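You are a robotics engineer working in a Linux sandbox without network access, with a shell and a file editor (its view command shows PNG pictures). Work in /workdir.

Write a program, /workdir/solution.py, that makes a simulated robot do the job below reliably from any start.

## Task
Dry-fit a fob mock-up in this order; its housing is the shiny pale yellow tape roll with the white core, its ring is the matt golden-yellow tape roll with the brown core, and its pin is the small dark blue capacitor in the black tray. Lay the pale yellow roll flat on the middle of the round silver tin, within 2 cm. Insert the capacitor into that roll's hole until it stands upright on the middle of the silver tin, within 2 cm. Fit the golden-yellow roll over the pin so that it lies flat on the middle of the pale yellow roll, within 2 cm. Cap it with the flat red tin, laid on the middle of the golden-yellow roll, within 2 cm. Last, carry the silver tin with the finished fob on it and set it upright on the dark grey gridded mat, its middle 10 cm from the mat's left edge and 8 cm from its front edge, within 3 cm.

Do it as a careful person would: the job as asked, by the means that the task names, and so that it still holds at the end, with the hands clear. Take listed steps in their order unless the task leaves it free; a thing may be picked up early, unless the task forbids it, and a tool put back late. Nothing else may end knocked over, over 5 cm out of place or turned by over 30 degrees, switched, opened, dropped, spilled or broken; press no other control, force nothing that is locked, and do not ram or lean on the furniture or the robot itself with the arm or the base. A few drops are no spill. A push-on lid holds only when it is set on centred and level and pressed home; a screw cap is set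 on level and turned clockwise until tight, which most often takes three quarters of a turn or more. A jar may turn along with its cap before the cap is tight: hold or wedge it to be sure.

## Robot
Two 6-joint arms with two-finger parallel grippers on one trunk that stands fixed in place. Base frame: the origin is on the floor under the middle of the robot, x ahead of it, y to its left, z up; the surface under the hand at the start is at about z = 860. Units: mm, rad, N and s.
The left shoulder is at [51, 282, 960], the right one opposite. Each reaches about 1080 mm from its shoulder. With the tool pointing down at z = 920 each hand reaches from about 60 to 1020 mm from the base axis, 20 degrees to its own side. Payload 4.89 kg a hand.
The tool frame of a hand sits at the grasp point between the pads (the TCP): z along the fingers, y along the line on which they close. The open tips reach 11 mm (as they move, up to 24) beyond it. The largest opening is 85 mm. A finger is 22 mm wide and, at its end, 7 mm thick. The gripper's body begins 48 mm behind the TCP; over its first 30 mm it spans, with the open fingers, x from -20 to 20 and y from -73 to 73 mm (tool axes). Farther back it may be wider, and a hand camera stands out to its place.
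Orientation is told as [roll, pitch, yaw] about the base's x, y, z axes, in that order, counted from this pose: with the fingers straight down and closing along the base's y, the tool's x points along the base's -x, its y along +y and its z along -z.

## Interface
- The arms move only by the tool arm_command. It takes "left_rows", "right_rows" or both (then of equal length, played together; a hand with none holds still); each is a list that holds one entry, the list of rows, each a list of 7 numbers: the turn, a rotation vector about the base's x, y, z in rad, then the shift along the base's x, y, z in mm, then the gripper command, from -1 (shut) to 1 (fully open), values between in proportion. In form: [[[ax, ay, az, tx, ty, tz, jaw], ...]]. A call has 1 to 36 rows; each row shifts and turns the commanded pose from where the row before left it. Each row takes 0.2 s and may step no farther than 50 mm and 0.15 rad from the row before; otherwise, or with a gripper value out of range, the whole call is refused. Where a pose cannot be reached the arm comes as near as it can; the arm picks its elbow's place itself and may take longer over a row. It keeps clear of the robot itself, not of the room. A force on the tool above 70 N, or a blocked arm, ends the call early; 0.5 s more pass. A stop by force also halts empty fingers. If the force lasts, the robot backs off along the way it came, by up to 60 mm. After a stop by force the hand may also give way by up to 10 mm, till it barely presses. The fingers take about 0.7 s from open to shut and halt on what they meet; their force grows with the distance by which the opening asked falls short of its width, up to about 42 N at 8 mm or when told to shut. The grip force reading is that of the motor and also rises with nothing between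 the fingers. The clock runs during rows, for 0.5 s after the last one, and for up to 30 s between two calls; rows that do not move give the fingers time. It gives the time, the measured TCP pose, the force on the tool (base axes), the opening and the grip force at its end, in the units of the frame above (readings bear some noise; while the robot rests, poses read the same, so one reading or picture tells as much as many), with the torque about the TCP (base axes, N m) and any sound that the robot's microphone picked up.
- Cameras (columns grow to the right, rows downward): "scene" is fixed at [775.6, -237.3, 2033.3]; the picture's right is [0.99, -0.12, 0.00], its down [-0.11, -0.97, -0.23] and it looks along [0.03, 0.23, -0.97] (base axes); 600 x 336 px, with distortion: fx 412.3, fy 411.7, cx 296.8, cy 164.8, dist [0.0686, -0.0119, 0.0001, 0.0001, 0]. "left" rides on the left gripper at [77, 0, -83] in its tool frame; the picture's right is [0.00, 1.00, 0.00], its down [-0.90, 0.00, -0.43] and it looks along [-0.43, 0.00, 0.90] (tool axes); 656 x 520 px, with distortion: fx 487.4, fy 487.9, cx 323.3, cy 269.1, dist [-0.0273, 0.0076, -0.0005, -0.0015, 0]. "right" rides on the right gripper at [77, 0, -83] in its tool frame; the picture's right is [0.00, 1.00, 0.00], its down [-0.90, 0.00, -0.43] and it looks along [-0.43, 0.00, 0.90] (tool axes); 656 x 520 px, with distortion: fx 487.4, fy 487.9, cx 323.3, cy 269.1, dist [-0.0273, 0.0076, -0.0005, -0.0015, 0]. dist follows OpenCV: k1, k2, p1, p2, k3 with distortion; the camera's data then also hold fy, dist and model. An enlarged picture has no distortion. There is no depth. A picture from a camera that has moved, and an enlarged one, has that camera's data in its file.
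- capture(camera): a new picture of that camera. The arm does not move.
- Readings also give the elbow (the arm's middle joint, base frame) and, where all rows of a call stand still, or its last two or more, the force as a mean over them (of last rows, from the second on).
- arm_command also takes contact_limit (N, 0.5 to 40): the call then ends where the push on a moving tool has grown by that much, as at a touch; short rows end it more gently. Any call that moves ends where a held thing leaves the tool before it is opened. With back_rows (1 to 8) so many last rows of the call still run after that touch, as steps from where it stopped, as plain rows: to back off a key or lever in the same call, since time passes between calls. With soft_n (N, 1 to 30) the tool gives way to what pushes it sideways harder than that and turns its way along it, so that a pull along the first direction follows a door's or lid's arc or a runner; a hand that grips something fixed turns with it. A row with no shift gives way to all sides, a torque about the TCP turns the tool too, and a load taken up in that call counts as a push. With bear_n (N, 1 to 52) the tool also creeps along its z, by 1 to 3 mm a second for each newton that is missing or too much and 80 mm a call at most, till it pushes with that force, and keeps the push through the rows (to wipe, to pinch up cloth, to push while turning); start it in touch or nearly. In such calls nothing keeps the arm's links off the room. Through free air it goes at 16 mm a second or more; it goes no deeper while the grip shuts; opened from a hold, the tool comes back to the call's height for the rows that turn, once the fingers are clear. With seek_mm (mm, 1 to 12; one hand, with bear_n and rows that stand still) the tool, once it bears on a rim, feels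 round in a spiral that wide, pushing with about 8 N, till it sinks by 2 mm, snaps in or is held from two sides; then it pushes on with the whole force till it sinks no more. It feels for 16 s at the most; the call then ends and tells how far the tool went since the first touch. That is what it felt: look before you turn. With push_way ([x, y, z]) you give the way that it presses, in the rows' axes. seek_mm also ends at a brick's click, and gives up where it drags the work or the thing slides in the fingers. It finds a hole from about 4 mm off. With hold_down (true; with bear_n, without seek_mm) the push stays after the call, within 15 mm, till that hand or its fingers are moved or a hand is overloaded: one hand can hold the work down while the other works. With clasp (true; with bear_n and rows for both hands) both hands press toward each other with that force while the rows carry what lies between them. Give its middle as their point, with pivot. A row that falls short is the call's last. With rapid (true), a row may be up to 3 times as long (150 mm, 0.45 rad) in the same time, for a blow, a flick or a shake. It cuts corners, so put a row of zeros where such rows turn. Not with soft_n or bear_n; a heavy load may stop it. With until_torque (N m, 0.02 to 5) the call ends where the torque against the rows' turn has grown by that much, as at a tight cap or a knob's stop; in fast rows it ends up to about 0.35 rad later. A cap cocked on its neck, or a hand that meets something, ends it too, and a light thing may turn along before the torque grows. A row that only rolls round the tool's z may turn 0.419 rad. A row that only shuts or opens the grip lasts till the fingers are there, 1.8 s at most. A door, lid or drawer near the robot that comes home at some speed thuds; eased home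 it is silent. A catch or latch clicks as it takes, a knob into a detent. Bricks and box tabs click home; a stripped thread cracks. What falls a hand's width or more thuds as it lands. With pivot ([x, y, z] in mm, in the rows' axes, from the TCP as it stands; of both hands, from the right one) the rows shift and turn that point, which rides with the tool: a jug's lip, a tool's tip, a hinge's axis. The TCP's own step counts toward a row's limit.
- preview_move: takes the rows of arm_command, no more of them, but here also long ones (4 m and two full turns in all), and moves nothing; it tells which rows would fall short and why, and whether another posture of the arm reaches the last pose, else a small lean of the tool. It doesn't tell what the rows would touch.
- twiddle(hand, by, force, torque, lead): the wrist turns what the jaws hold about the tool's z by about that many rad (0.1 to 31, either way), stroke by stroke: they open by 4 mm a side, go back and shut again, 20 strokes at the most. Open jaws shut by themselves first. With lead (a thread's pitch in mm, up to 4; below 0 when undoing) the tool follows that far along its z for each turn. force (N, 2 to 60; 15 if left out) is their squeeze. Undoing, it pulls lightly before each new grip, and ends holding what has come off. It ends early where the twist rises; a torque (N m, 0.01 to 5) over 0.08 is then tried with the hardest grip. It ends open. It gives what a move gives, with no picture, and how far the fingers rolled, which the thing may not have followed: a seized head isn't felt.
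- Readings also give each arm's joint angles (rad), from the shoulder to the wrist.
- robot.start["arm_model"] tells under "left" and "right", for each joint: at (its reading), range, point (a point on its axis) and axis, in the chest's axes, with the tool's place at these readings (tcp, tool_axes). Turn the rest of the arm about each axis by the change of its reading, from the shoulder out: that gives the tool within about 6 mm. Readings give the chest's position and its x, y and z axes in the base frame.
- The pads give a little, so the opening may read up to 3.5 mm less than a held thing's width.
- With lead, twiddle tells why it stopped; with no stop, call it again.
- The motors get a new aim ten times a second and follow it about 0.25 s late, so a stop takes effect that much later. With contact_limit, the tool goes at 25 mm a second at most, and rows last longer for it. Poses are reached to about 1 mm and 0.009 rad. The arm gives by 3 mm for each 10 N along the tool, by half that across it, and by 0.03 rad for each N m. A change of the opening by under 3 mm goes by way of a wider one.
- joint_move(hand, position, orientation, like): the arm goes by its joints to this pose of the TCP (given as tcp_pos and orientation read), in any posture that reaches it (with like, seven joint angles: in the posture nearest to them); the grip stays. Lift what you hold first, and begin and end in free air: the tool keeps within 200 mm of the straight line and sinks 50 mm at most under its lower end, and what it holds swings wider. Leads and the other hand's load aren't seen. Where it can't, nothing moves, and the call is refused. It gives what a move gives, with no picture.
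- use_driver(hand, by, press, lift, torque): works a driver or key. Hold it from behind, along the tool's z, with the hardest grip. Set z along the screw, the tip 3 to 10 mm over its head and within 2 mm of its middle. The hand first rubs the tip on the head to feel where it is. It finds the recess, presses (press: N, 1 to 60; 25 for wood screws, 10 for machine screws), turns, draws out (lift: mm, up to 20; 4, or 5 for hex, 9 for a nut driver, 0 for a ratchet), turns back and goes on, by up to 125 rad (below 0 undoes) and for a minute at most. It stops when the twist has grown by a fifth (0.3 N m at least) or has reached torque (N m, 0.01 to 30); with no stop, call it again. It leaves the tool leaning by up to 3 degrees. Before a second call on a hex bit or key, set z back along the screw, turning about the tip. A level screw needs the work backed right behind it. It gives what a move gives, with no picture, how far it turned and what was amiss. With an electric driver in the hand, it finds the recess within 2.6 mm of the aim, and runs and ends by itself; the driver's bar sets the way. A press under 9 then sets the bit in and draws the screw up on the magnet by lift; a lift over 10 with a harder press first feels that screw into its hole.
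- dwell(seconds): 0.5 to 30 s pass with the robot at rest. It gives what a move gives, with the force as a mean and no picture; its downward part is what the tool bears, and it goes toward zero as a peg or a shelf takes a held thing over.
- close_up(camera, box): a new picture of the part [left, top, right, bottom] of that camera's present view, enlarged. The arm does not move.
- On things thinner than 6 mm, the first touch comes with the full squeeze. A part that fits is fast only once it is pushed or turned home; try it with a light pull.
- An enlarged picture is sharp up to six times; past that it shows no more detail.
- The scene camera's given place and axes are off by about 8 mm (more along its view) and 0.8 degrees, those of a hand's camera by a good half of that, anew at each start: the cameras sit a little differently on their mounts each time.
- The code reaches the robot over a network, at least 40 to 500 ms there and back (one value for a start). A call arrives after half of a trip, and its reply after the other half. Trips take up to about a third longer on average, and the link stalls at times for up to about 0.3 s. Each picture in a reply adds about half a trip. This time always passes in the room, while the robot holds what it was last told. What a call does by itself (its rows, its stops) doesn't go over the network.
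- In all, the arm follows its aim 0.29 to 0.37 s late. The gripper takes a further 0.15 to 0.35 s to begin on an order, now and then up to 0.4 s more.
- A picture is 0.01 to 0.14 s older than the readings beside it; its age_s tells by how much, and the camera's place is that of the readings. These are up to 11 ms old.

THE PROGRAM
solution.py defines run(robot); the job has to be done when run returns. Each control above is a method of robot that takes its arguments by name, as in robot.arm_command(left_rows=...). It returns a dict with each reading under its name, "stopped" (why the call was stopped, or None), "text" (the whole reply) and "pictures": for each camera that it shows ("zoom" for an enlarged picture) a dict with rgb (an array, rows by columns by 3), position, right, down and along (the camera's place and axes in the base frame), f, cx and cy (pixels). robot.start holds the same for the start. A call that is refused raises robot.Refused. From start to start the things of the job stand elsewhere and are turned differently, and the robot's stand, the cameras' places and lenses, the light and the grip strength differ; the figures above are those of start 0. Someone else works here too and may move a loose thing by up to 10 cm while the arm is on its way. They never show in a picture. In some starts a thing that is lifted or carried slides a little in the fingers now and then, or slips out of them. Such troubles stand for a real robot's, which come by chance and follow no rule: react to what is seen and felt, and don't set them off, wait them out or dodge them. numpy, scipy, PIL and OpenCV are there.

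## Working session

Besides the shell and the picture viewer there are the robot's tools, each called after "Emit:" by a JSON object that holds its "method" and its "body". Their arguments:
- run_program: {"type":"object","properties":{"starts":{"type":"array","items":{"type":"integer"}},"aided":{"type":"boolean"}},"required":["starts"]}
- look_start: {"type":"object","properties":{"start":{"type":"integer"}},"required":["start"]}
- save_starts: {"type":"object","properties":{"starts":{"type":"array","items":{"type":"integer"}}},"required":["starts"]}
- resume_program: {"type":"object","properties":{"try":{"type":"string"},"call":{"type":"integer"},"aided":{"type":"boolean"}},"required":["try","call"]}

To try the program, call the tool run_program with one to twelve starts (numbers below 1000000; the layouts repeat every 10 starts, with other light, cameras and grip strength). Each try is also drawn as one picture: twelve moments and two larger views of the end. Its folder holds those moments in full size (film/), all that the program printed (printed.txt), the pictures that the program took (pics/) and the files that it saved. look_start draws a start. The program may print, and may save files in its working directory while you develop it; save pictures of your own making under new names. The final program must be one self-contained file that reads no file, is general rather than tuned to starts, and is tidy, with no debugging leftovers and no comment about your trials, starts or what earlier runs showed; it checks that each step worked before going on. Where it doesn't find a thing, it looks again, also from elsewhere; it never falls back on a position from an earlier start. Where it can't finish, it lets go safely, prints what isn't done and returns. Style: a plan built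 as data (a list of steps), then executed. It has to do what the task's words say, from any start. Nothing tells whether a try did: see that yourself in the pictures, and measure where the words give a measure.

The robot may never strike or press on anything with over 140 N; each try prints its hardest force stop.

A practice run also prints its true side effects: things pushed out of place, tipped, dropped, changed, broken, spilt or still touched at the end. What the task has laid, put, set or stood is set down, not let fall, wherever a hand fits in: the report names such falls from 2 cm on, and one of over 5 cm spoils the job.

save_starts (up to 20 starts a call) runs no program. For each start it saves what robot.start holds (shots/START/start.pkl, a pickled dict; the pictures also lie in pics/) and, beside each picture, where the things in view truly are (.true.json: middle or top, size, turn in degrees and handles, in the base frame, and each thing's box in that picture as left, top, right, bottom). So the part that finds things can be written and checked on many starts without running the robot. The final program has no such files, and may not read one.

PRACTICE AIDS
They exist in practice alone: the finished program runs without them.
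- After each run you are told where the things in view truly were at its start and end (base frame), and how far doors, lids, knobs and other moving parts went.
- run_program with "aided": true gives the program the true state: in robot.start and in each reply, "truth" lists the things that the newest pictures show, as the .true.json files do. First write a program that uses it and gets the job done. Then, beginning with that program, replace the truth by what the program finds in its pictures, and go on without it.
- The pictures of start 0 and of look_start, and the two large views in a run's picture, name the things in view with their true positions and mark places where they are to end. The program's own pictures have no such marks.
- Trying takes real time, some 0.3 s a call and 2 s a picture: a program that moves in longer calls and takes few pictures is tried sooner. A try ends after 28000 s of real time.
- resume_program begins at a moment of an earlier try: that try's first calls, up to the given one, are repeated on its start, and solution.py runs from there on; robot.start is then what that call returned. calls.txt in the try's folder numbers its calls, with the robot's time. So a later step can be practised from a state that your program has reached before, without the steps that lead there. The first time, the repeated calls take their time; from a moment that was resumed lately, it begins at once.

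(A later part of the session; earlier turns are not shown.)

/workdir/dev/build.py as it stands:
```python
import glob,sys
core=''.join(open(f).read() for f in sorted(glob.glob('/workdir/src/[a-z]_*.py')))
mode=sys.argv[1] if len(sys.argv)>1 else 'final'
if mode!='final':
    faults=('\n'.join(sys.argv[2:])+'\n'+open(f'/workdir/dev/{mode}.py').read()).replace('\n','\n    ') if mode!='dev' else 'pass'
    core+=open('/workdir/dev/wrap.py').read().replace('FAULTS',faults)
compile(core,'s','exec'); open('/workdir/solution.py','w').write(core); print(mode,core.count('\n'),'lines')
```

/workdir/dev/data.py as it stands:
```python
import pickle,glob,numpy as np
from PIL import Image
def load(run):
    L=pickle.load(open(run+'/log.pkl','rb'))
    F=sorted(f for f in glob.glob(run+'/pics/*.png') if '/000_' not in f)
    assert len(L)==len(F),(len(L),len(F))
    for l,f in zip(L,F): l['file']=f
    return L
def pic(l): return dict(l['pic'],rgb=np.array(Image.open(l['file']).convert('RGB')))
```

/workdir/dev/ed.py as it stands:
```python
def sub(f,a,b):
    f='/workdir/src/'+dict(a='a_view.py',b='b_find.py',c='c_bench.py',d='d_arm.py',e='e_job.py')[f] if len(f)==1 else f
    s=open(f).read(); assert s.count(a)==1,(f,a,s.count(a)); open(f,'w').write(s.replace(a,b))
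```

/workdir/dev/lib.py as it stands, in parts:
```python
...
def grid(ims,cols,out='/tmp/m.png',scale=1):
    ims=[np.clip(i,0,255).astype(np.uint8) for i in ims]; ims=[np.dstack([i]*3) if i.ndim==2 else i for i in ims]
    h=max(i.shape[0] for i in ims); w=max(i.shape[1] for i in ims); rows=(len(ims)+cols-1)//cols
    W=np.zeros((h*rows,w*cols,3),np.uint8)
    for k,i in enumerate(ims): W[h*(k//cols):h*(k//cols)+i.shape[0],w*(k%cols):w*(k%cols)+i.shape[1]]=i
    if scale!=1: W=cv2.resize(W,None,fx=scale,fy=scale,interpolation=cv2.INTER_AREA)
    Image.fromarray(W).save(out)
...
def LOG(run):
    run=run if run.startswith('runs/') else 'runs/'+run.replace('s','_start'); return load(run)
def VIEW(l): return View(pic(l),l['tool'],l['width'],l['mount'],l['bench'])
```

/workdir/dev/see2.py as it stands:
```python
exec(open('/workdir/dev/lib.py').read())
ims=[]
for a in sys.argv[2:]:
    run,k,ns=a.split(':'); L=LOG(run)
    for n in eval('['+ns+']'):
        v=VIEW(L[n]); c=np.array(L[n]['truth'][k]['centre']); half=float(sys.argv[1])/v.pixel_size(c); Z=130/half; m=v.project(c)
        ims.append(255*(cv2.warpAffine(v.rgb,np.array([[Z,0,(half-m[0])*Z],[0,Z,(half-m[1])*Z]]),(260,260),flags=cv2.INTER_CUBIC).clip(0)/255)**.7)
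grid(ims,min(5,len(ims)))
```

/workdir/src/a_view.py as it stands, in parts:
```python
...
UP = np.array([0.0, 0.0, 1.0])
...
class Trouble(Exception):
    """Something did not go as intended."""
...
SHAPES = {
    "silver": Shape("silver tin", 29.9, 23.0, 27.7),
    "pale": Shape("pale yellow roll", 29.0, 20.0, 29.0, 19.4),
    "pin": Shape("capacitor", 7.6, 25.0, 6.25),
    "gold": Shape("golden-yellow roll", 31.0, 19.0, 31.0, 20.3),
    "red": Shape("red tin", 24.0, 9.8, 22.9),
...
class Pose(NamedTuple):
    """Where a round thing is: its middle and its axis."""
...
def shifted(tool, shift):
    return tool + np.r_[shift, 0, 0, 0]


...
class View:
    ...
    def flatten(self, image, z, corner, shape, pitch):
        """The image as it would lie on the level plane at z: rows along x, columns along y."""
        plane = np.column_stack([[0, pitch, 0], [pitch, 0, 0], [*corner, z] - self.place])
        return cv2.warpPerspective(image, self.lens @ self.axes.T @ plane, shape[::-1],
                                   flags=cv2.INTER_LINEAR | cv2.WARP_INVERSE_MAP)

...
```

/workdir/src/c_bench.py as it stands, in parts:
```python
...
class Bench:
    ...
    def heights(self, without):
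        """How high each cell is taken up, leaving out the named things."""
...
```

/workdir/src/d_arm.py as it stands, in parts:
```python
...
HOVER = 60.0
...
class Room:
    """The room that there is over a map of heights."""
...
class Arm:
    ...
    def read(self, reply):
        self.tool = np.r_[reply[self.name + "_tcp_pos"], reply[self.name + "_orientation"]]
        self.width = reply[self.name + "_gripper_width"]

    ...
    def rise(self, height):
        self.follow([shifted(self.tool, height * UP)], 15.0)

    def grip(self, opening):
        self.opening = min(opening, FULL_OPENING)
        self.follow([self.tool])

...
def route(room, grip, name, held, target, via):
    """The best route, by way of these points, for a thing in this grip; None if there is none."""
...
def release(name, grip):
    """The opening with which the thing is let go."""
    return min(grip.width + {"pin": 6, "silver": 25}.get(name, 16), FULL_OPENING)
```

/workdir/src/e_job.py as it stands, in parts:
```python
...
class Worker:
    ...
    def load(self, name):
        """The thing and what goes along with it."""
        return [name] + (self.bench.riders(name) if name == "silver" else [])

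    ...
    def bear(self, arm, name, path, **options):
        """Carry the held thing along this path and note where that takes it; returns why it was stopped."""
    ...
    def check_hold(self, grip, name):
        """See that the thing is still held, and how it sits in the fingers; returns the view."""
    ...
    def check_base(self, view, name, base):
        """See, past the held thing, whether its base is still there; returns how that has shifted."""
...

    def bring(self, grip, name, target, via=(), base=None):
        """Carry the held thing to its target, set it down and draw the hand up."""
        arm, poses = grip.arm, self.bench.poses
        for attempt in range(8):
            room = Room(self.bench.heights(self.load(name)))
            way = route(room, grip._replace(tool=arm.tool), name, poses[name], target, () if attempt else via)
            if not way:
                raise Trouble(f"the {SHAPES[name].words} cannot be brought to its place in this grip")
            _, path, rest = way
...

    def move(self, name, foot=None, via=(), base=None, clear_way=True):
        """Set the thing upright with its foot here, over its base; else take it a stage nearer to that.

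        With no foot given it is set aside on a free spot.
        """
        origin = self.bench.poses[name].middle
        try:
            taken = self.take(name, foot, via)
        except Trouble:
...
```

```bash
cd /workdir && cat > dev/story.sh <<'EOF'
#!/bin/bash
# compact story of a run: steps, troubles, choices, true tilts
for d in "$@"; do echo "== $d"; python3 - runs/${d/s/_start}/out.txt <<'PY'
import sys,re
T={};shown={};look=0;known=0
for l in open(sys.argv[1]):
    m=re.match(r'\s+truth (\w+) \[(.*)\] (\d+)',l)
    if m: T[m[1]]=tuple(int(float(x)) for x in m[2].split(','))+(int(m[3]),)
    m=re.match(r'\s+look (\d+)',l)
    if m: look=int(m[1])
    if 'KNOWN' in l:
        K={k:[float(x) for x in p.split()]+[int(t)] for k,p,t in re.findall(r"'(\w+)': '\[(.*?)\] t(\d+)",l)}; o=[]
        for k in ('silver','pale','pin','gold','red'):
            t=T[k]
            if k not in K: o.append(f'{k} LOST {t}')
            elif max(abs(a-b) for a,b in zip(K[k][:3],t))>4.5 or abs(K[k][3]-t[3])>6: o.append(f'{k} OFF {[round(x) for x in K[k]]} true {t}')
            elif t[3]>3: o.append(f'{k} {t}')
        if abs(T['lid'][0]-T['red'][0])+abs(T['lid'][1]-T['red'][1])>8 and T['lid'][2]<900: o.append(f"lid? {T['lid']}")
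        print(f'  seen@{look}',*o)
    elif 'CHOOSE' in l: print(' ',re.sub(r"\.\d?|[()',]|open \d+| [\d.]+s$",'',re.sub(r' +',' ',l.strip()))[7:],f'@{look}')
    elif l[0]!=' ' and not l.startswith('Step'): print(l.strip()[:90],f'@{look}')
    elif 'heard' in l: print('   ',l[l.index('heard'):].strip()[:40])
PY
done
EOF
chmod +x dev/story.sh; dev/story.sh 017s31 017s34 017s36; grep -B8 -m1 "^Trouble" runs/017_start34/out.txt | cut -c1-120
```

```text
== 017s31
  seen@7
  pale right cost 4 [ 565 -156 883] [ 0 0 -15]  -> [673 63 893 ] t0 @7
  pin left cost 3 [670 280 905] [0 0 0]  -> [674 63 895] t0 @12
FAULT pin 0.82 @15
Trouble: the capacitor has slipped out of the fingers @16
  seen@19 pin (678, 186, 868, 90)
  pin left cost 175 [677 184 888] [ 0 0 82]  -> [608 136 867] t90 @19
  seen@26 pin (603, 137, 868, 90)
  pin left cost 115 [594 136 888] [ 0 -30 2]  -> [578 66 872] t0 @26
  pin left cost 0 [578 66 901] [0 0 0]  -> [675 62 895] t0 @31
  gold left cost 2 [549 -54 881] [0 0 0]  -> [674 63 912] t0 @36
  red right cost 2 [ 649 -290 886] [0 0 0]  -> [674 62 926] t0 @41
  silver left cost -168 [678 71 879] [ 0 66 54]  -> [850 112 873] t0 @47
  seen@59
All steps are done. @59
== 017s34
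  seen@7
  pale right cost 5 [ 732 -265 883] [ 0 0 15]  -> [724 29 893 ] t0 @7
Trouble: the silver tin is not seen where it should be @13
  seen@16
  pale right cost 1 [630 46 883] [0 0 0]  -> [725 29 893] t0 @16
  pin left cost 3 [720 230 905] [0 0 0]  -> [723 30 895] t0 @21
FAULT pin 0.93 @24
Trouble: the capacitor has slipped out of the fingers @25
  seen@28
  gold left cost 2 [ 609 -140 881] [0 0 0]  -> [723 33 912] t0 @28
  gold left cost 1 [ 690 -124 881] [0 0 0]  -> [723 33 912] t0 @29
  red right cost 3 [ 700 -340 886] [0 0 0]  -> [724 33 926] t0 @34
  silver left cost -162 [731 35 879] [ 0 66 48]  -> [900 64 873] t0 @40
  seen@53
All steps are done. @53
== 017s36
  seen@7
  pale right cost 4 [ 773 -190 883] [0 0 0]  -> [715 77 893 ] t0 @7
  pin left cost 3 [720 280 905] [0 0 0]  -> [714 76 895] t0 @12
FAULT pin 0.92 @15
Trouble: the capacitor has slipped out of the fingers @16
  seen@19
  gold right cost 2 [ 584 -204 881] [0 0 0]  -> [715 77 912] t0 @19
  red right cost 4 [ 700 -290 886] [0 0 0]  -> [714 78 926] t0 @24
  silver left cost -168 [721 83 879] [ 0 66 48]  -> [900 112 873] t0 @30
  seen@43
All steps are done. @43
        truth pale [628.0, 45.0, 904.0] 0
      look 13
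       locate_held pale () [629.5  44.7 904.2] t1 e0.92 c0.98
    36 74.4 r 23 [630.3, 46.9, 891.5] [ 0. -1. 15.] w 57.0 32.7 F [0.7, -0.3, 1.4] stopped in row 22 (right hand): the f
        truth pale [630.0, 47.0, 870.0] 0
    37 76.0 r 1 [630.3, 47.0, 891.5] [ 0. -1. 15.] w 73.8 0.2 F [-0.7, 0.0, -0.2] 
        truth pale [629.0, 47.0, 870.0] 0
    38 77.9 r 5 [630.8, 46.0, 951.8] [ 0. -1. 15.] w 73.8 0.1 F [0.0, -0.2, 0.5] 
Trouble: the silver tin is not seen where it should be
```

```bash
cd /workdir && grep -B30 -m1 "^Trouble" runs/017_start34/out.txt | head -20| cut -c1-120; python3 dev/see2.py 60 017s34:silver:11,12,20 012s32:silver:11 012s25:silver:16
```

```text
       fit_pose pale (2,) [ 732.7 -264.9  870. ] t0 e0.92 c0.97
    26 56.8 r 1 [732.8, -264.6, 882.8] [ 0. -1. 15.] w 57.2 5.6 F [0.4, 0.1, 0.0] 
    27 59.0 r 1 [732.8, -264.6, 882.9] [ 0. -1. 15.] w 57.2 33.2 F [-0.5, -0.1, 0.6] 
    28 60.6 r 3 [733.4, -264.8, 918.1] [ 0. -1. 15.] w 57.2 33.1 F [-1.3, 1.3, -0.4] 
        truth pale [733.0, -265.0, 905.0] 0
      look 10
       locate_held pale () [ 733.3 -264.7  905.2] t0 e0.91 c0.89
    30 64.9 r 15 [722.3, 31.0, 921.5] [ 0. -1. 15.] w 57.0 32.9 F [-0.6, 0.2, -0.7] 
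        truth pale [722.0, 31.0, 900.0] 1
        truth pale [722.0, 31.0, 900.0] 0
      look 11
       locate_held pale () [722.3  31.2 900.1] t1 e0.91 c0.89
       fit_pose silver (2,) [726.   30.7 871.5] t0 e0.00 c0.00
       fit_pose silver () [726.   30.7 871.5] t0 e0.00 c0.00
       search silver () None
       fit_pose silver (2,) [726.   30.7 871.5] t0 e0.00 c0.00
    32 66.5 r 1 [723.6, 31.5, 929.2] [ 0. -1. 15.] w 57.0 32.4 F [0.1, -0.3, -0.5] 
        truth pale [723.0, 31.0, 908.0] 0
      look 12
       locate_held pale () [723.7  31.2 908.2] t1 e0.94 c0.91
```

View /tmp/m.png

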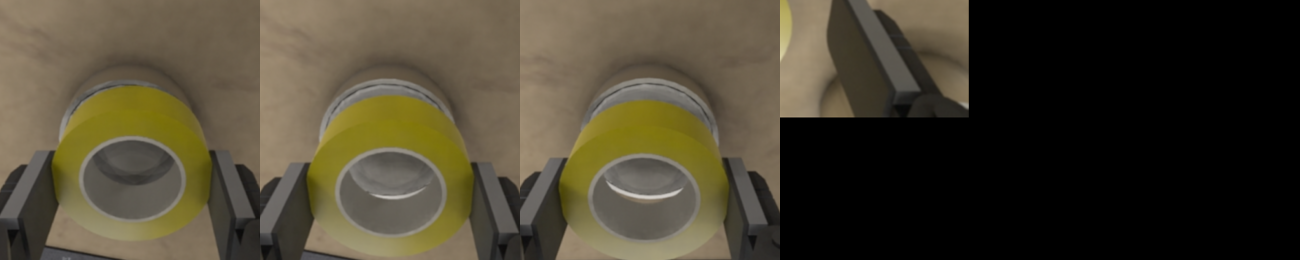

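```bash
cd /workdir && python3 - <<'EOF'
exec(open('dev/ed.py').read())
s=open('src/e_job.py').read()
a=s.index('    def bring('); b=s.index('    def move(')
s=s[:a]+'''    def carry(self, grip, name, path):
        """Carry the held thing along this path, watching the hold; returns the last view."""
        legs = np.array_split(path, (len(path) + 1) // 2) if name == "silver" or len(path) < 3 else (path[:1], path[1:])
        for leg in legs:
            stopped = self.bear(grip.arm, name, leg, stride=12.0 if len(leg) < 3 else 24.0)
            view = self.check_hold(grip, name)
            if stopped:
                raise Trouble(f"the {SHAPES[name].words} was stopped on its way: {stopped}")
        return view

    def set_down(self, grip, name, target, rest):
        """Lower the held thing till it touches, and let go if that is at its target; returns whether it was."""
        arm, poses = grip.arm, self.bench.poses
        self.bear(arm, name, [np.r_[rest[:2], arm.tool[2], rest[3:]], shifted(rest, -8 * UP)],
                  stride=2.0, contact_limit=3)
        if arm.tool[2] - rest[2] > {"pin": 9, "silver": 12}.get(name, 4):
            return False
        arm.grip(release(name, grip))
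        arm.holding = False
        sunk = (target.middle - poses[name].middle) * UP
        for thing in self.load(name):
            poses[thing] = Pose(poses[thing].middle + sunk, UP if poses[thing].tilt < 10 else poses[thing].axis)
        arm.rise(HOVER)
        return True

    def bring(self, grip, name, target, via=(), base=None):
        """Carry the held thing to its target, following the base under that if it is moved, and set it down."""
        arm, view = grip.arm, None
        for _ in range(10):
            room = Room(self.bench.heights(self.load(name)))
            way = route(room, grip._replace(tool=arm.tool), name, self.bench.poses[name], target, () if view else via)
            if not way:
                raise Trouble(f"the {SHAPES[name].words} cannot be brought to its place in this grip")
            off = abs(arm.tool - way.path[-1])
            if view and off[:3].max() < 3 and off[3:].max() < 0.1:
                shift = self.check_base(view, name, base) if base else np.zeros(3)
                target = Pose(target.middle + shift, target.axis)
                if np.linalg.norm(shift) > 3:
                    continue
                if self.set_down(grip, name, target, way.rest):
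                    return
            view = self.carry(grip, name, way.path)
        raise Trouble(f"the {SHAPES[name].words} does not go down into its place")

'''+s[b:]
open('src/e_job.py','w').write(s)
EOF
python3 dev/build.py drop "VICTIMS=['pale','gold','red']" "FRAC=(0.78,0.97)"
```

```text
drop 1410 lines
```

Emit:
{"method": "run_program", "body": {"starts": [35,37,38,39,40], "aided": true}}

```text
start 35: the program ran to its end; ended at 339 s after 162 calls; force stops 0; side effects: none; picture: runs/018_start35/film.png
truly, at the start (base frame, mm): heat tape roll middle [543.0, -35.0, 870.0], turned -180.0 degrees; alcohol pad tin middle [649.0, 109.0, 871.0], turned -119.0 degrees; capacitor middle [670.0, 330.0, 879.0], turned -90.0 degrees; insulating tape middle [645.0, -364.0, 869.0], turned 56.0 degrees; flux tin middle [650.0, -240.0, 864.0], turned -90.0 degrees; gridded bench mat middle [994.0, -37.0, 861.0], turned -90.0 degrees; flux tin lid middle [650.0, -240.0, 867.0], turned -90.0 degrees; antistatic tray middle [670.0, 330.0, 871.0], turned -90.0 degrees; supply lead plug middle [838.0, 300.0, 863.0], turned -90.0 degrees; fine screwdriver middle [771.0, -476.0, 865.0], turned 92.0 degrees; fine screwdriver middle [788.0, -480.0, 865.0], turned 90.0 degrees; card loader board middle [890.0, -163.0, 882.0], turned -88.0 degrees; fine screwdriver middle [805.0, -484.0, 865.0], turned 88.0 degrees; disc hub middle [920.0, -153.0, 919.0], turned to -0.0 degrees (shut 0.0, open 360.0)
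truly, at the end (base frame, mm): heat tape roll middle [852.0, 163.0, 895.0], turned -149.0 degrees; alcohol pad tin middle [852.0, 164.0, 873.0], turned -88.0 degrees; insulating tape middle [851.0, 164.0, 914.0], turned 88.0 degrees; flux tin middle [851.0, 164.0, 928.0], turned -58.0 degrees; gridded bench mat middle [994.0, -37.0, 861.0], turned -90.0 degrees; antistatic tray middle [670.0, 330.0, 871.0], turned -90.0 degrees; fine screwdriver middle [771.0, -476.0, 865.0], turned 92.0 degrees; fine screwdriver middle [788.0, -480.0, 865.0], turned 90.0 degrees
truly, parts that move: disc hub turns from 0 (shut) to 360 (open) degrees: -0 at the start, -0 to -0 on the way, -0 at the end; reset lever turns from 0 (shut) to 22 (open) degrees: -0 at the start, -0 to -0 on the way, -0 at the end; fan rotor turns from 0 (shut) to 360 (open) degrees: 0 at the start, 0 to 0 on the way, 0 at the end; fan push switch slides from 0 (shut) to 3 (open) mm: -0 at the start, -0 to -0 on the way, -0 at the end
Trouble: the capacitor is not seen where it should be
FAULT red 0.83
Trouble: the red tin has slipped out of the fingers
All steps are done.

start 37: the program ran to its end; ended at 620 s after 386 calls; force stops 0; side effects: flux tin tipped; picture: runs/018_start37/film.png
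truly, at the start (base frame, mm): heat tape roll middle [661.0, -10.0, 870.0], turned 63.0 degrees; alcohol pad tin middle [774.0, -107.0, 871.0], turned 55.0 degrees; capacitor middle [770.0, 230.0, 879.0], turned -90.0 degrees; insulating tape middle [628.0, -211.0, 869.0], turned -74.0 degrees; flux tin middle [750.0, -340.0, 864.0], turned -90.0 degrees; gridded bench mat middle [1094.0, -137.0, 861.0], turned -90.0 degrees; flux tin lid middle [750.0, -340.0, 867.0], turned -90.0 degrees; antistatic tray middle [770.0, 230.0, 871.0], turned -90.0 degrees; card loader board middle [990.0, -263.0, 882.0], turned -88.0 degrees; four-port controller board middle [976.0, -124.0, 882.0], turned -90.0 degrees
truly, at the end (base frame, mm): heat tape roll middle [791.0, -65.0, 893.0], turned 54.0 degrees; alcohol pad tin middle [784.0, -80.0, 871.0], turned 54.0 degrees; capacitor middle [788.0, -66.0, 898.0], turned -88.0 degrees; insulating tape middle [790.0, -64.0, 912.0], turned -67.0 degrees; flux tin middle [790.0, -64.0, 928.0], turned 56.0 degrees; gridded bench mat middle [1094.0, -137.0, 861.0], turned -90.0 degrees; cleaning cloth middle [718.0, 568.0, 861.0], its own corners [[632.0, 643.0, 861.0], [644.0, 486.0, 861.0], [800.0, 495.0, 861.0], [789.0, 652.0, 861.0]], 100% lying open; antistatic tray middle [770.0, 230.0, 871.0], turned -90.0 degrees
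truly, parts that move: disc hub turns from 0 (shut) to 360 (open) degrees: -0 at the start, -0 to -0 on the way, -0 at the end; fan rotor turns from 0 (shut) to 360 (open) degrees: 0 at the start, 0 to 0 on the way, 0 at the end; reset lever turns from 0 (shut) to 22 (open) degrees: -0 at the start, -0 to -0 on the way, -0 at the end; fan push switch slides from 0 (shut) to 3 (open) mm: -0 at the start, -0 to -0 on the way, -0 at the end; voltage dial turns from 0 (shut) to 240 (open) degrees: 0 at the start, 0 to 0 on the way, 0 at the end
 of the fingers
Trouble: the red tin is not seen where it should be
Trouble: the red tin has slipped out of the fingers
Trouble: the red tin cannot be brought to its place in this grip
Trouble: the red tin is not seen where it should be
Trouble: the red tin has slipped out of the fingers
Trouble: the red tin cannot be brought to its place in this grip
Trouble: the red tin has slipped out of the fingers
Trouble: the red tin is not seen where it should be
Not done: carry the silver tin to the mat

start 38: the program ran to its end; ended at 340 s after 202 calls; force stops 0; side effects: insulating tape tipped; picture: runs/018_start38/film.png
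truly, at the start (base frame, mm): heat tape roll middle [562.0, -305.0, 870.0], turned -14.0 degrees; alcohol pad tin middle [647.0, -102.0, 871.0], turned 109.0 degrees; capacitor middle [670.0, 230.0, 879.0], turned -90.0 degrees; insulating tape middle [662.0, -441.0, 869.0], turned -103.0 degrees; flux tin middle [650.0, -340.0, 864.0], turned -90.0 degrees; gridded bench mat middle [994.0, -137.0, 861.0], turned -90.0 degrees; flux tin lid middle [650.0, -340.0, 867.0], turned -90.0 degrees; antistatic tray middle [670.0, 230.0, 871.0], turned -90.0 degrees; fine screwdriver middle [771.0, -576.0, 865.0], turned 92.0 degrees; fine screwdriver middle [788.0, -580.0, 865.0], turned 90.0 degrees
truly, at the end (base frame, mm): heat tape roll middle [849.0, 66.0, 895.0], turned -11.0 degrees; alcohol pad tin middle [849.0, 65.0, 873.0], turned 111.0 degrees; insulating tape middle [847.0, 72.0, 914.0], turned 112.0 degrees; flux tin middle [846.0, 71.0, 928.0], turned -86.0 degrees; gridded bench mat middle [994.0, -137.0, 861.0], turned -90.0 degrees; antistatic tray middle [670.0, 230.0, 871.0], turned -90.0 degrees; antistatic brush middle [790.0, 420.0, 868.0], turned 0.0 degrees
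truly, parts that move: disc hub turns from 0 (shut) to 360 (open) degrees: -0 at the start, -0 to -0 on the way, -0 at the end; lens sled slides from 0 (shut) to 11 (open) mm: 0 at the start, 0 to 0 on the way, 0 at the end; reset lever turns from 0 (shut) to 22 (open) degrees: -0 at the start, -0 to -0 on the way, -0 at the end; fan push switch slides from 0 (shut) to 3 (open) mm: -0 at the start, -0 to -0 on the way, -0 at the end; fan rotor turns from 0 (shut) to 360 (open) degrees: 0 at the start, 0 to 0 on the way, 0 at the end; voltage dial turns from 0 (shut) to 240 (open) degrees: 0 at the start, 0 to 0 on the way, 0 at the end; bench supply power switch turns from -12 (shut) to 12 (open) degrees: -12 at the start, -12 to -12 on the way, -12 at the end
FAULT gold 0.9
Trouble: the golden-yellow roll has slipped out of the fingers
Trouble: the golden-yellow roll has slipped out of the fingers
Trouble: the golden-yellow roll is not seen where it should be
All steps are done.

start 39: the program ran to its end; ended at 292 s after 183 calls; force stops 0; side effects: none; picture: runs/018_start39/film.png
truly, at the start (base frame, mm): heat tape roll middle [674.0, -194.0, 870.0], turned -107.0 degrees; alcohol pad tin middle [680.0, 31.0, 871.0], turned -6.0 degrees; capacitor middle [720.0, 230.0, 879.0], turned -90.0 degrees; insulating tape middle [580.0, -408.0, 869.0], turned 89.0 degrees; flux tin middle [700.0, -340.0, 864.0], turned -90.0 degrees; gridded bench mat middle [1044.0, -137.0, 861.0], turned -90.0 degrees; flux tin lid middle [700.0, -340.0, 867.0], turned -90.0 degrees; antistatic tray middle [720.0, 230.0, 871.0], turned -90.0 degrees; fine screwdriver middle [821.0, -576.0, 865.0], turned 92.0 degrees; fine screwdriver middle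 [838.0, -580.0, 865.0], turned 90.0 degrees; fine screwdriver middle [855.0, -584.0, 865.0], turned 88.0 degrees
truly, at the end (base frame, mm): heat tape roll middle [904.0, 60.0, 895.0], turned 105.0 degrees; alcohol pad tin middle [905.0, 60.0, 873.0], turned -156.0 degrees; insulating tape middle [898.0, 60.0, 914.0], turned -63.0 degrees; flux tin middle [895.0, 65.0, 928.0], turned 118.0 degrees; gridded bench mat middle [1044.0, -137.0, 861.0], turned -90.0 degrees; cleaning cloth middle [668.0, 568.0, 861.0], its own corners [[582.0, 643.0, 861.0], [594.0, 486.0, 861.0], [750.0, 495.0, 861.0], [739.0, 652.0, 861.0]], 100% lying open; antistatic tray middle [720.0, 230.0, 871.0], turned -90.0 degrees
truly, parts that move: disc hub turns from 0 (shut) to 360 (open) degrees: -0 at the start, -0 to -0 on the way, -0 at the end; reset lever turns from 0 (shut) to 22 (open) degrees: -0 at the start, -0 to -0 on the way, -0 at the end; voltage dial turns from 0 (shut) to 240 (open) degrees: 0 at the start, 0 to 0 on the way, 0 at the end; fan push switch slides from 0 (shut) to 3 (open) mm: -0 at the start, -0 to -0 on the way, -0 at the end; fan rotor turns from 0 (shut) to 360 (open) degrees: 0 at the start, 0 to 0 on the way, 0 at the end
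Trouble: the pale yellow roll is not seen where it should be
FAULT red 0.95
Trouble: the red tin has slipped out of the fingers
All steps are done.

start 40: the program ran to its end; ended at 322 s after 185 calls; force stops 0; side effects: none; picture: runs/018_start40/film.png
truly, at the start (base frame, mm): heat tape roll middle [757.0, 125.0, 870.0], turned -82.0 degrees; alcohol pad tin middle [713.0, 26.0, 871.0], turned -83.0 degrees; capacitor middle [720.0, 280.0, 879.0], turned -90.0 degrees; insulating tape middle [620.0, -93.0, 869.0], turned 167.0 degrees; flux tin middle [700.0, -290.0, 864.0], turned -90.0 degrees; gridded bench mat middle [1044.0, -87.0, 861.0], turned -90.0 degrees; antistatic tray middle [720.0, 280.0, 871.0], turned -90.0 degrees; supply lead plug middle [888.0, 250.0, 863.0], turned -90.0 degrees; flux tin lid middle [700.0, -290.0, 867.0], turned -90.0 degrees; antistatic brush middle [840.0, 470.0, 868.0], turned 0.0 degrees; supply lead middle [967.0, 349.0, 863.0]; blue audio board middle [885.0, 532.0, 865.0], turned -98.0 degrees; cleaning cloth middle [669.0, 618.0, 861.0], its own corners [[582.0, 693.0, 861.0], [594.0, 536.0, 861.0], [750.0, 545.0, 861.0], [739.0, 702.0, 861.0]], 100% lying open; white lead plug middle [1024.0, 195.0, 865.0], turned -177.0 degrees
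truly, at the end (base frame, mm): heat tape roll middle [901.0, 112.0, 895.0], turned -71.0 degrees; alcohol pad tin middle [901.0, 113.0, 873.0], turned -67.0 degrees; insulating tape middle [901.0, 114.0, 914.0], turned -179.0 degrees; flux tin middle [902.0, 114.0, 928.0], turned -75.0 degrees; gridded bench mat middle [1044.0, -87.0, 861.0], turned -90.0 degrees; antistatic tray middle [720.0, 280.0, 871.0], turned -90.0 degrees; cleaning cloth middle [669.0, 618.0, 861.0], its own corners [[582.0, 693.0, 861.0], [594.0, 536.0, 861.0], [750.0, 545.0, 861.0], [739.0, 702.0, 861.0]], 100% lying open
truly, parts that move: disc hub turns from 0 (shut) to 360 (open) degrees: -0 at the start, -0 to -0 on the way, -0 at the end; reset lever turns from 0 (shut) to 22 (open) degrees: -0 at the start, -0 to -0 on the way, -0 at the end; fan rotor turns from 0 (shut) to 360 (open) degrees: 0 at the start, 0 to 0 on the way, 0 at the end; fan push switch slides from 0 (shut) to 3 (open) mm: -0 at the start, -0 to -0 on the way, -0 at the end
Trouble: the pale yellow roll is not seen where it should be
FAULT pale 0.85
Trouble: the pale yellow roll has slipped out of the fingers
All steps are done.
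```

```bash
cd /workdir && dev/story.sh 018s37 018s38 018s39 | grep -v -E "^  (pale|pin) (left|right) cost [0-9] "; grep -E "truth gold" runs/018_start38/out.txt | awk '{print $NF}' | uniq | tr '\n' ' '
```

```text
== 018s37
  seen@7
FAULT pale 0.8 @10
Trouble: the pale yellow roll has slipped out of the fingers @11
  seen@14 pale (746, -77, 885, 36)
  pale right cost 15 [740 -71 895] [ 0 -36 -46]  -> [ 773 -107 893 ] t0 @14
  pin left cost 24 [764 230 904] [ 0 -12 0]  -> [ 773 -107 895] t0 @19
  gold right cost 2 [ 627 -211 881] [0 0 0]  -> [ 773 -107 912] t0 @24
  red right cost 2 [ 749 -340 886] [0 0 0]  -> [ 774 -106 926] t0 @29
  silver left cost -169 [775 -97 879] [ 0 66 78]  -> [950 62 873] t0 @35
Trouble: the silver tin or the fob on it has shifted in the fingers @39
  seen@42 silver OFF [792, -51, 893, 0] true (784, -80, 871, 0) pale OFF [790, -57, 893, 0] true (791, -65, 893, 0) red OFF [755, -189, 870, 0] true (754, -193, 866, 180)
  gold right cost 0 [790 -56 925 ] [0 0 0]  -> [696 -40 869] t0 @42
  seen@50 silver OFF [790, -65, 872, 0] true (784, -80, 871, 0) red OFF [755, -190, 865, 0] true (754, -193, 866, 180)
  gold right cost 1 [696 -39 881] [0 0 0]  -> [789 -65 912] t0 @50
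  red right cost 1 [ 754 -189 886] [0 0 0]  -> [789 -64 926] t0 @55
  red right cost 0 [ 755 -193 886] [0 0 0]  -> [789 -64 926] t0 @56
Trouble: the red tin is not seen where it should be @57
  seen@60 silver OFF [790, -65, 872, 0] true (784, -80, 871, 0) red OFF [754, -194, 869, 11] true (754, -193, 866, 180)
  red right cost 9 [ 758 -196 890 ] [ 0 12 -35]  -> [789 -64 926] t0 @60
Trouble: the red tin has slipped out of the fingers @63
  seen@66 silver OFF [790, -65, 872, 0] true (784, -80, 871, 0) red OFF [753, -194, 870, 13] true (754, -194, 866, 180)
  red right cost 11 [ 750 -197 890] [ 0 -12 58]  -> [789 -63 926] t0 @66
Trouble: the red tin is not seen where it should be @67
  seen@70 silver OFF [790, -65, 872, 0] true (784, -80, 871, 0) red OFF [754, -194, 869, 11] true (754, -194, 866, 180)
  red right cost 11 [ 755 -198 890] [ 0 12 -65]  -> [789 -64 926] t0 @70
Trouble: the red tin has slipped out of the fingers @73
  seen@76 silver OFF [790, -65, 872, 0] true (784, -80, 871, 0) red OFF [755, -193, 869, 11] true (755, -193, 866, 180)
  red right cost 11 [ 756 -197 890] [ 0 12 -62]  -> [789 -63 926] t0 @76
Trouble: the red tin cannot be brought to its place in this grip @82
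  seen@85 silver OFF [790, -65, 872, 0] true (784, -80, 871, 0) red OFF [791, -66, 930, 11] true (792, -66, 928, 180)
  red right cost 6 [786 -64 951] [ 0 -12 -8]  -> [789 -63 926] t0 @85
Trouble: the red tin is not seen where it should be @86
  seen@89 silver OFF [790, -65, 872, 0] true (784, -80, 871, 0) red OFF [792, -66, 931, 12] true (792, -66, 928, 180)
  red right cost 11 [795 -69 951] [ 0 12 -49]  -> [789 -63 926] t0 @89
Trouble: the red tin has slipped out of the fingers @92
  seen@95 silver OFF [790, -65, 872, 0] true (784, -80, 871, 0) red OFF [791, -65, 930, 12] true (792, -65, 928, 180)
  red right cost 22 [786 -64 951] [ 0 12 173]  -> [789 -63 926] t0 @95
Trouble: the red tin cannot be brought to its place in this grip @101
  seen@104 silver OFF [790, -65, 872, 0] true (784, -80, 871, 0) red OFF [788, -64, 931, 13] true (788, -64, 928, 180)
  red right cost 21 [788 -64 954] [ 0 0 18]  -> [789 -63 926] t0 @104
Trouble: the red tin has slipped out of the fingers @107
  seen@110 silver OFF [790, -65, 872, 0] true (784, -80, 871, 0) red OFF [788, -64, 930, 11] true (788, -64, 928, 180)
  red right cost 23 [782 -64 951] [ 0 12 176]  -> [789 -63 926] t0 @110
Trouble: the red tin is not seen where it should be @115
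Not done: carry the silver tin to the mat @115
== 018s38
  seen@7
  gold right cost 2 [ 662 -441 881] [0 0 0]  -> [ 646 -100 912] t0 @17
FAULT gold 0.9 @20
Trouble: the golden-yellow roll has slipped out of the fingers @21
  seen@24 gold OFF [646, -220, 870, 0] true (646, -220, 869, 180)
  gold right cost 1 [ 646 -219 881] [0 0 0]  -> [645 -96 912] t0 @24
Trouble: the golden-yellow roll has slipped out of the fingers @27
  seen@30 gold OFF [645, -219, 870, 0] true (644, -219, 869, 180)
  gold right cost 0 [ 644 -218 881] [0 0 0]  -> [645 -96 912] t0 @30
Trouble: the golden-yellow roll is not seen where it should be @32
  seen@35 gold OFF [571, -239, 870, 0] true (570, -239, 869, 180)
  gold right cost 3 [ 571 -239 881] [ 0 0 -15]  -> [645 -96 912] t0 @35
  red right cost 2 [ 650 -339 886] [0 0 0]  -> [645 -94 926] t0 @40
  silver left cost -169 [649 -93 879] [ 0 66 72]  -> [850 64 873] t0 @46
  seen@61 gold OFF [848, 72, 914, 0] true (847, 72, 914, 180)
All steps are done. @61
== 018s39
  seen@7
Trouble: the pale yellow roll is not seen where it should be @9
  seen@12
  gold right cost 1 [ 579 -408 881] [0 0 0]  -> [680 30 912] t0 @22
  red right cost 4 [ 699 -340 886] [0 0 0]  -> [681 29 926] t0 @27
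FAULT red 0.95 @30
Trouble: the red tin has slipped out of the fingers @31
  seen@34
  silver left cost -170 [675 22 879] [ 0 66 -120]  -> [902 62 873] t0 @35
  seen@61
All steps are done. @61
0 180 179 180 
```

```bash
cd /workdir && grep -B32 -A16 -m1 "shifted in the fingers" runs/018_start37/out.txt | grep -v "truth lid" | cut -c1-120 | tr -s ' '; python3 - <<'EOF'
exec(open('/workdir/dev/lib.py').read())
L=LOG('018s37'); grid([VIEW(L[n]).rgb for n in (38,39,40,42,50,57)],3,scale=.65)
EOF
```

```text
 look 37
 fit_pose red () [ 773.5 -108.5 925.5] t0 e0.84 c0.90
 fit_pose red (2,) [ 773.7 -107.9 926.9] t0 e0.57 c0.90
 128 215.0 l 1 [775.3, -97.2, 879.5] [ 0. 66. 79.] w 58.9 3.4 F [0.2, -0.5, 0.2] 
 truth pale [773.0, -106.0, 893.0] 0
 truth silver [773.0, -107.0, 871.0] 0
 truth pin [773.0, -108.0, 898.0] 0
 truth gold [774.0, -107.0, 912.0] 0
 truth red [773.0, -107.0, 926.0] 0
 129 216.3 l 1 [775.3, -97.0, 879.5] [ 0. 66. 79.] w 58.9 27.8 F [0.4, -1.2, 0.8] 
 truth red [773.0, -108.0, 926.0] 0
 130 217.9 l 4 [781.3, -78.3, 899.5] [ 0. 66. 80.] w 58.9 28.0 F [0.1, -0.1, -2.4] 
 truth pale [779.0, -88.0, 913.0] 0
 truth silver [779.0, -88.0, 891.0] 0
 truth pin [779.0, -89.0, 918.0] 0
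 truth gold [781.0, -88.0, 932.0] 0
 truth red [780.0, -89.0, 946.0] 0
 truth silver [779.0, -89.0, 891.0] 0
 look 38
 locate_held red (3,) [779.3 -89.3 946.5] t0 e0.87 c0.89
 132 220.5 l 4 [793.4, -40.8, 900.9] [ 0. 66. 84.] w 55.5 28.5 F [0.6, 0.1, 2.6] 
 truth pale [791.0, -65.0, 893.0] 0
 truth silver [784.0, -80.0, 872.0] 0
 truth pin [788.0, -66.0, 898.0] 0
 truth gold [790.0, -59.0, 918.0] 11
 truth red [754.0, -193.0, 866.0] 180
 look 39
 locate_held red (3,) [790.5 -48.3 950.1] t0 e0.43 c0.12
Trouble: the silver tin or the fob on it has shifted in the fingers
 134 222.0 l 12 [793.3, -40.7, 900.9] [ 0. 67. 84.] w 55.5 28.5 F [-0.1, -1.1, 1.5] stopped in row 3 (left hand): the
 truth silver [784.0, -80.0, 871.0] 0
 135 223.3 l 1 [793.3, -40.7, 900.9] [ 0. 67. 84.] w 74.9 0.1 F [-0.2, -0.2, 0.0] 
 truth pin [788.0, -66.0, 899.0] 1
 truth gold [790.0, -57.0, 912.0] 0
 136 225.3 l 6 [794.2, -41.3, 990.6] [ 0. 66. 84.] w 74.9 0.1 F [0.3, -0.2, -0.3] 
 138 233.2 l 33 [771.7, -14.7, 1018.6] [ -0. -0. -63.] w 85.3 0.1 F [-0.7, 0.8, 0.1] 
 look 40
 141 237.5 l 16 [430.4, 398.9, 1098.4] [0. 0. 0.] w 85.3 0.1 F [0.7, -0.2, -0.7] 
 142 241.1 r 14 [773.2, -85.7, 1026.5] [ 0. 0. 63.] w 85.0 0.0 F [-0.1, -0.1, -0.9] 
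 look 41
 145 244.6 r 12 [827.3, -51.9, 1019.9] [-0. 0. 0.] w 85.0 0.1 F [0.8, -0.2, -0.1] 
 look 42
 search silver () [968.6 -1. 871.5] t0 e0.53 c0.26
 search pale () [794.2 -82.5 882.3] t71 e0.41 c0.16
 search pin () [789.9 -65.9 895.6] t8 e0.83 c0.60
```

View /tmp/m.png

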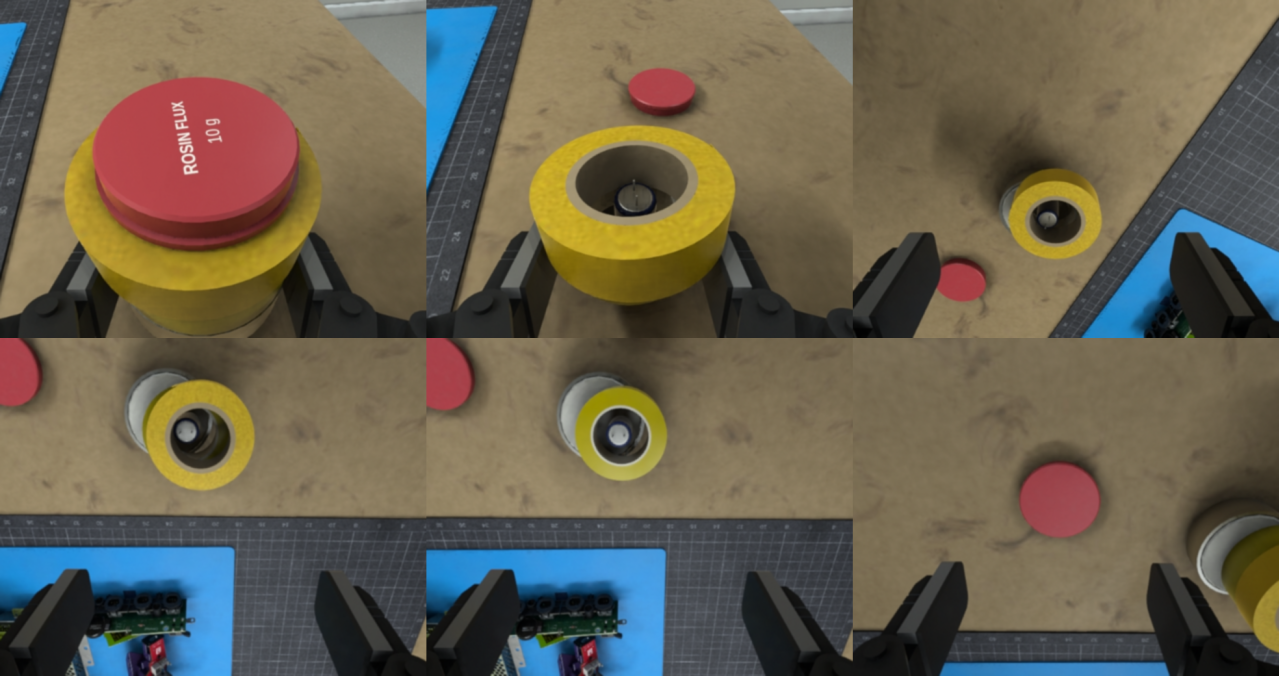

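```bash
cd /workdir && cat > /tmp/p.py <<'EOF'
exec(open('/workdir/dev/lib.py').read())
ims=[]
for run,k,ns in (('018s38','gold',(18,25,31,36)),('018s37','gold',(25,)),('018s39','gold',(23,)),('018s38','pale',(8,)),('018s40','pale',(8,))):
    L=LOG(run)
    for n in ns:
        v=VIEW(L[n]); T=L[n]['truth'][k]; c=np.array(T['centre']); print(run,k,n,T['tilt'],T['yaw'],T['size'])
        ims.append(v.flatten(v.rgb,c[2]+10,c[:2]-38,(330,330),76/330)[::-1,::-1])
grid(ims,4)
EOF
python3 /tmp/p.py
```

```text
018s38 gold 18 0 -103.0 [62.0, 62.0, 19.0]
018s38 gold 25 180 105.0 [62.0, 62.0, 19.0]
018s38 gold 31 180 105.0 [62.0, 62.0, 19.0]
018s38 gold 36 180 107.0 [62.0, 62.0, 19.0]
018s37 gold 25 0 -74.0 [62.0, 62.0, 19.0]
018s39 gold 23 0 89.0 [62.0, 62.0, 19.0]
018s38 pale 8 0 -14.0 [58.0, 58.0, 20.0]
018s40 pale 8 0 -82.0 [58.0, 58.0, 20.0]
```

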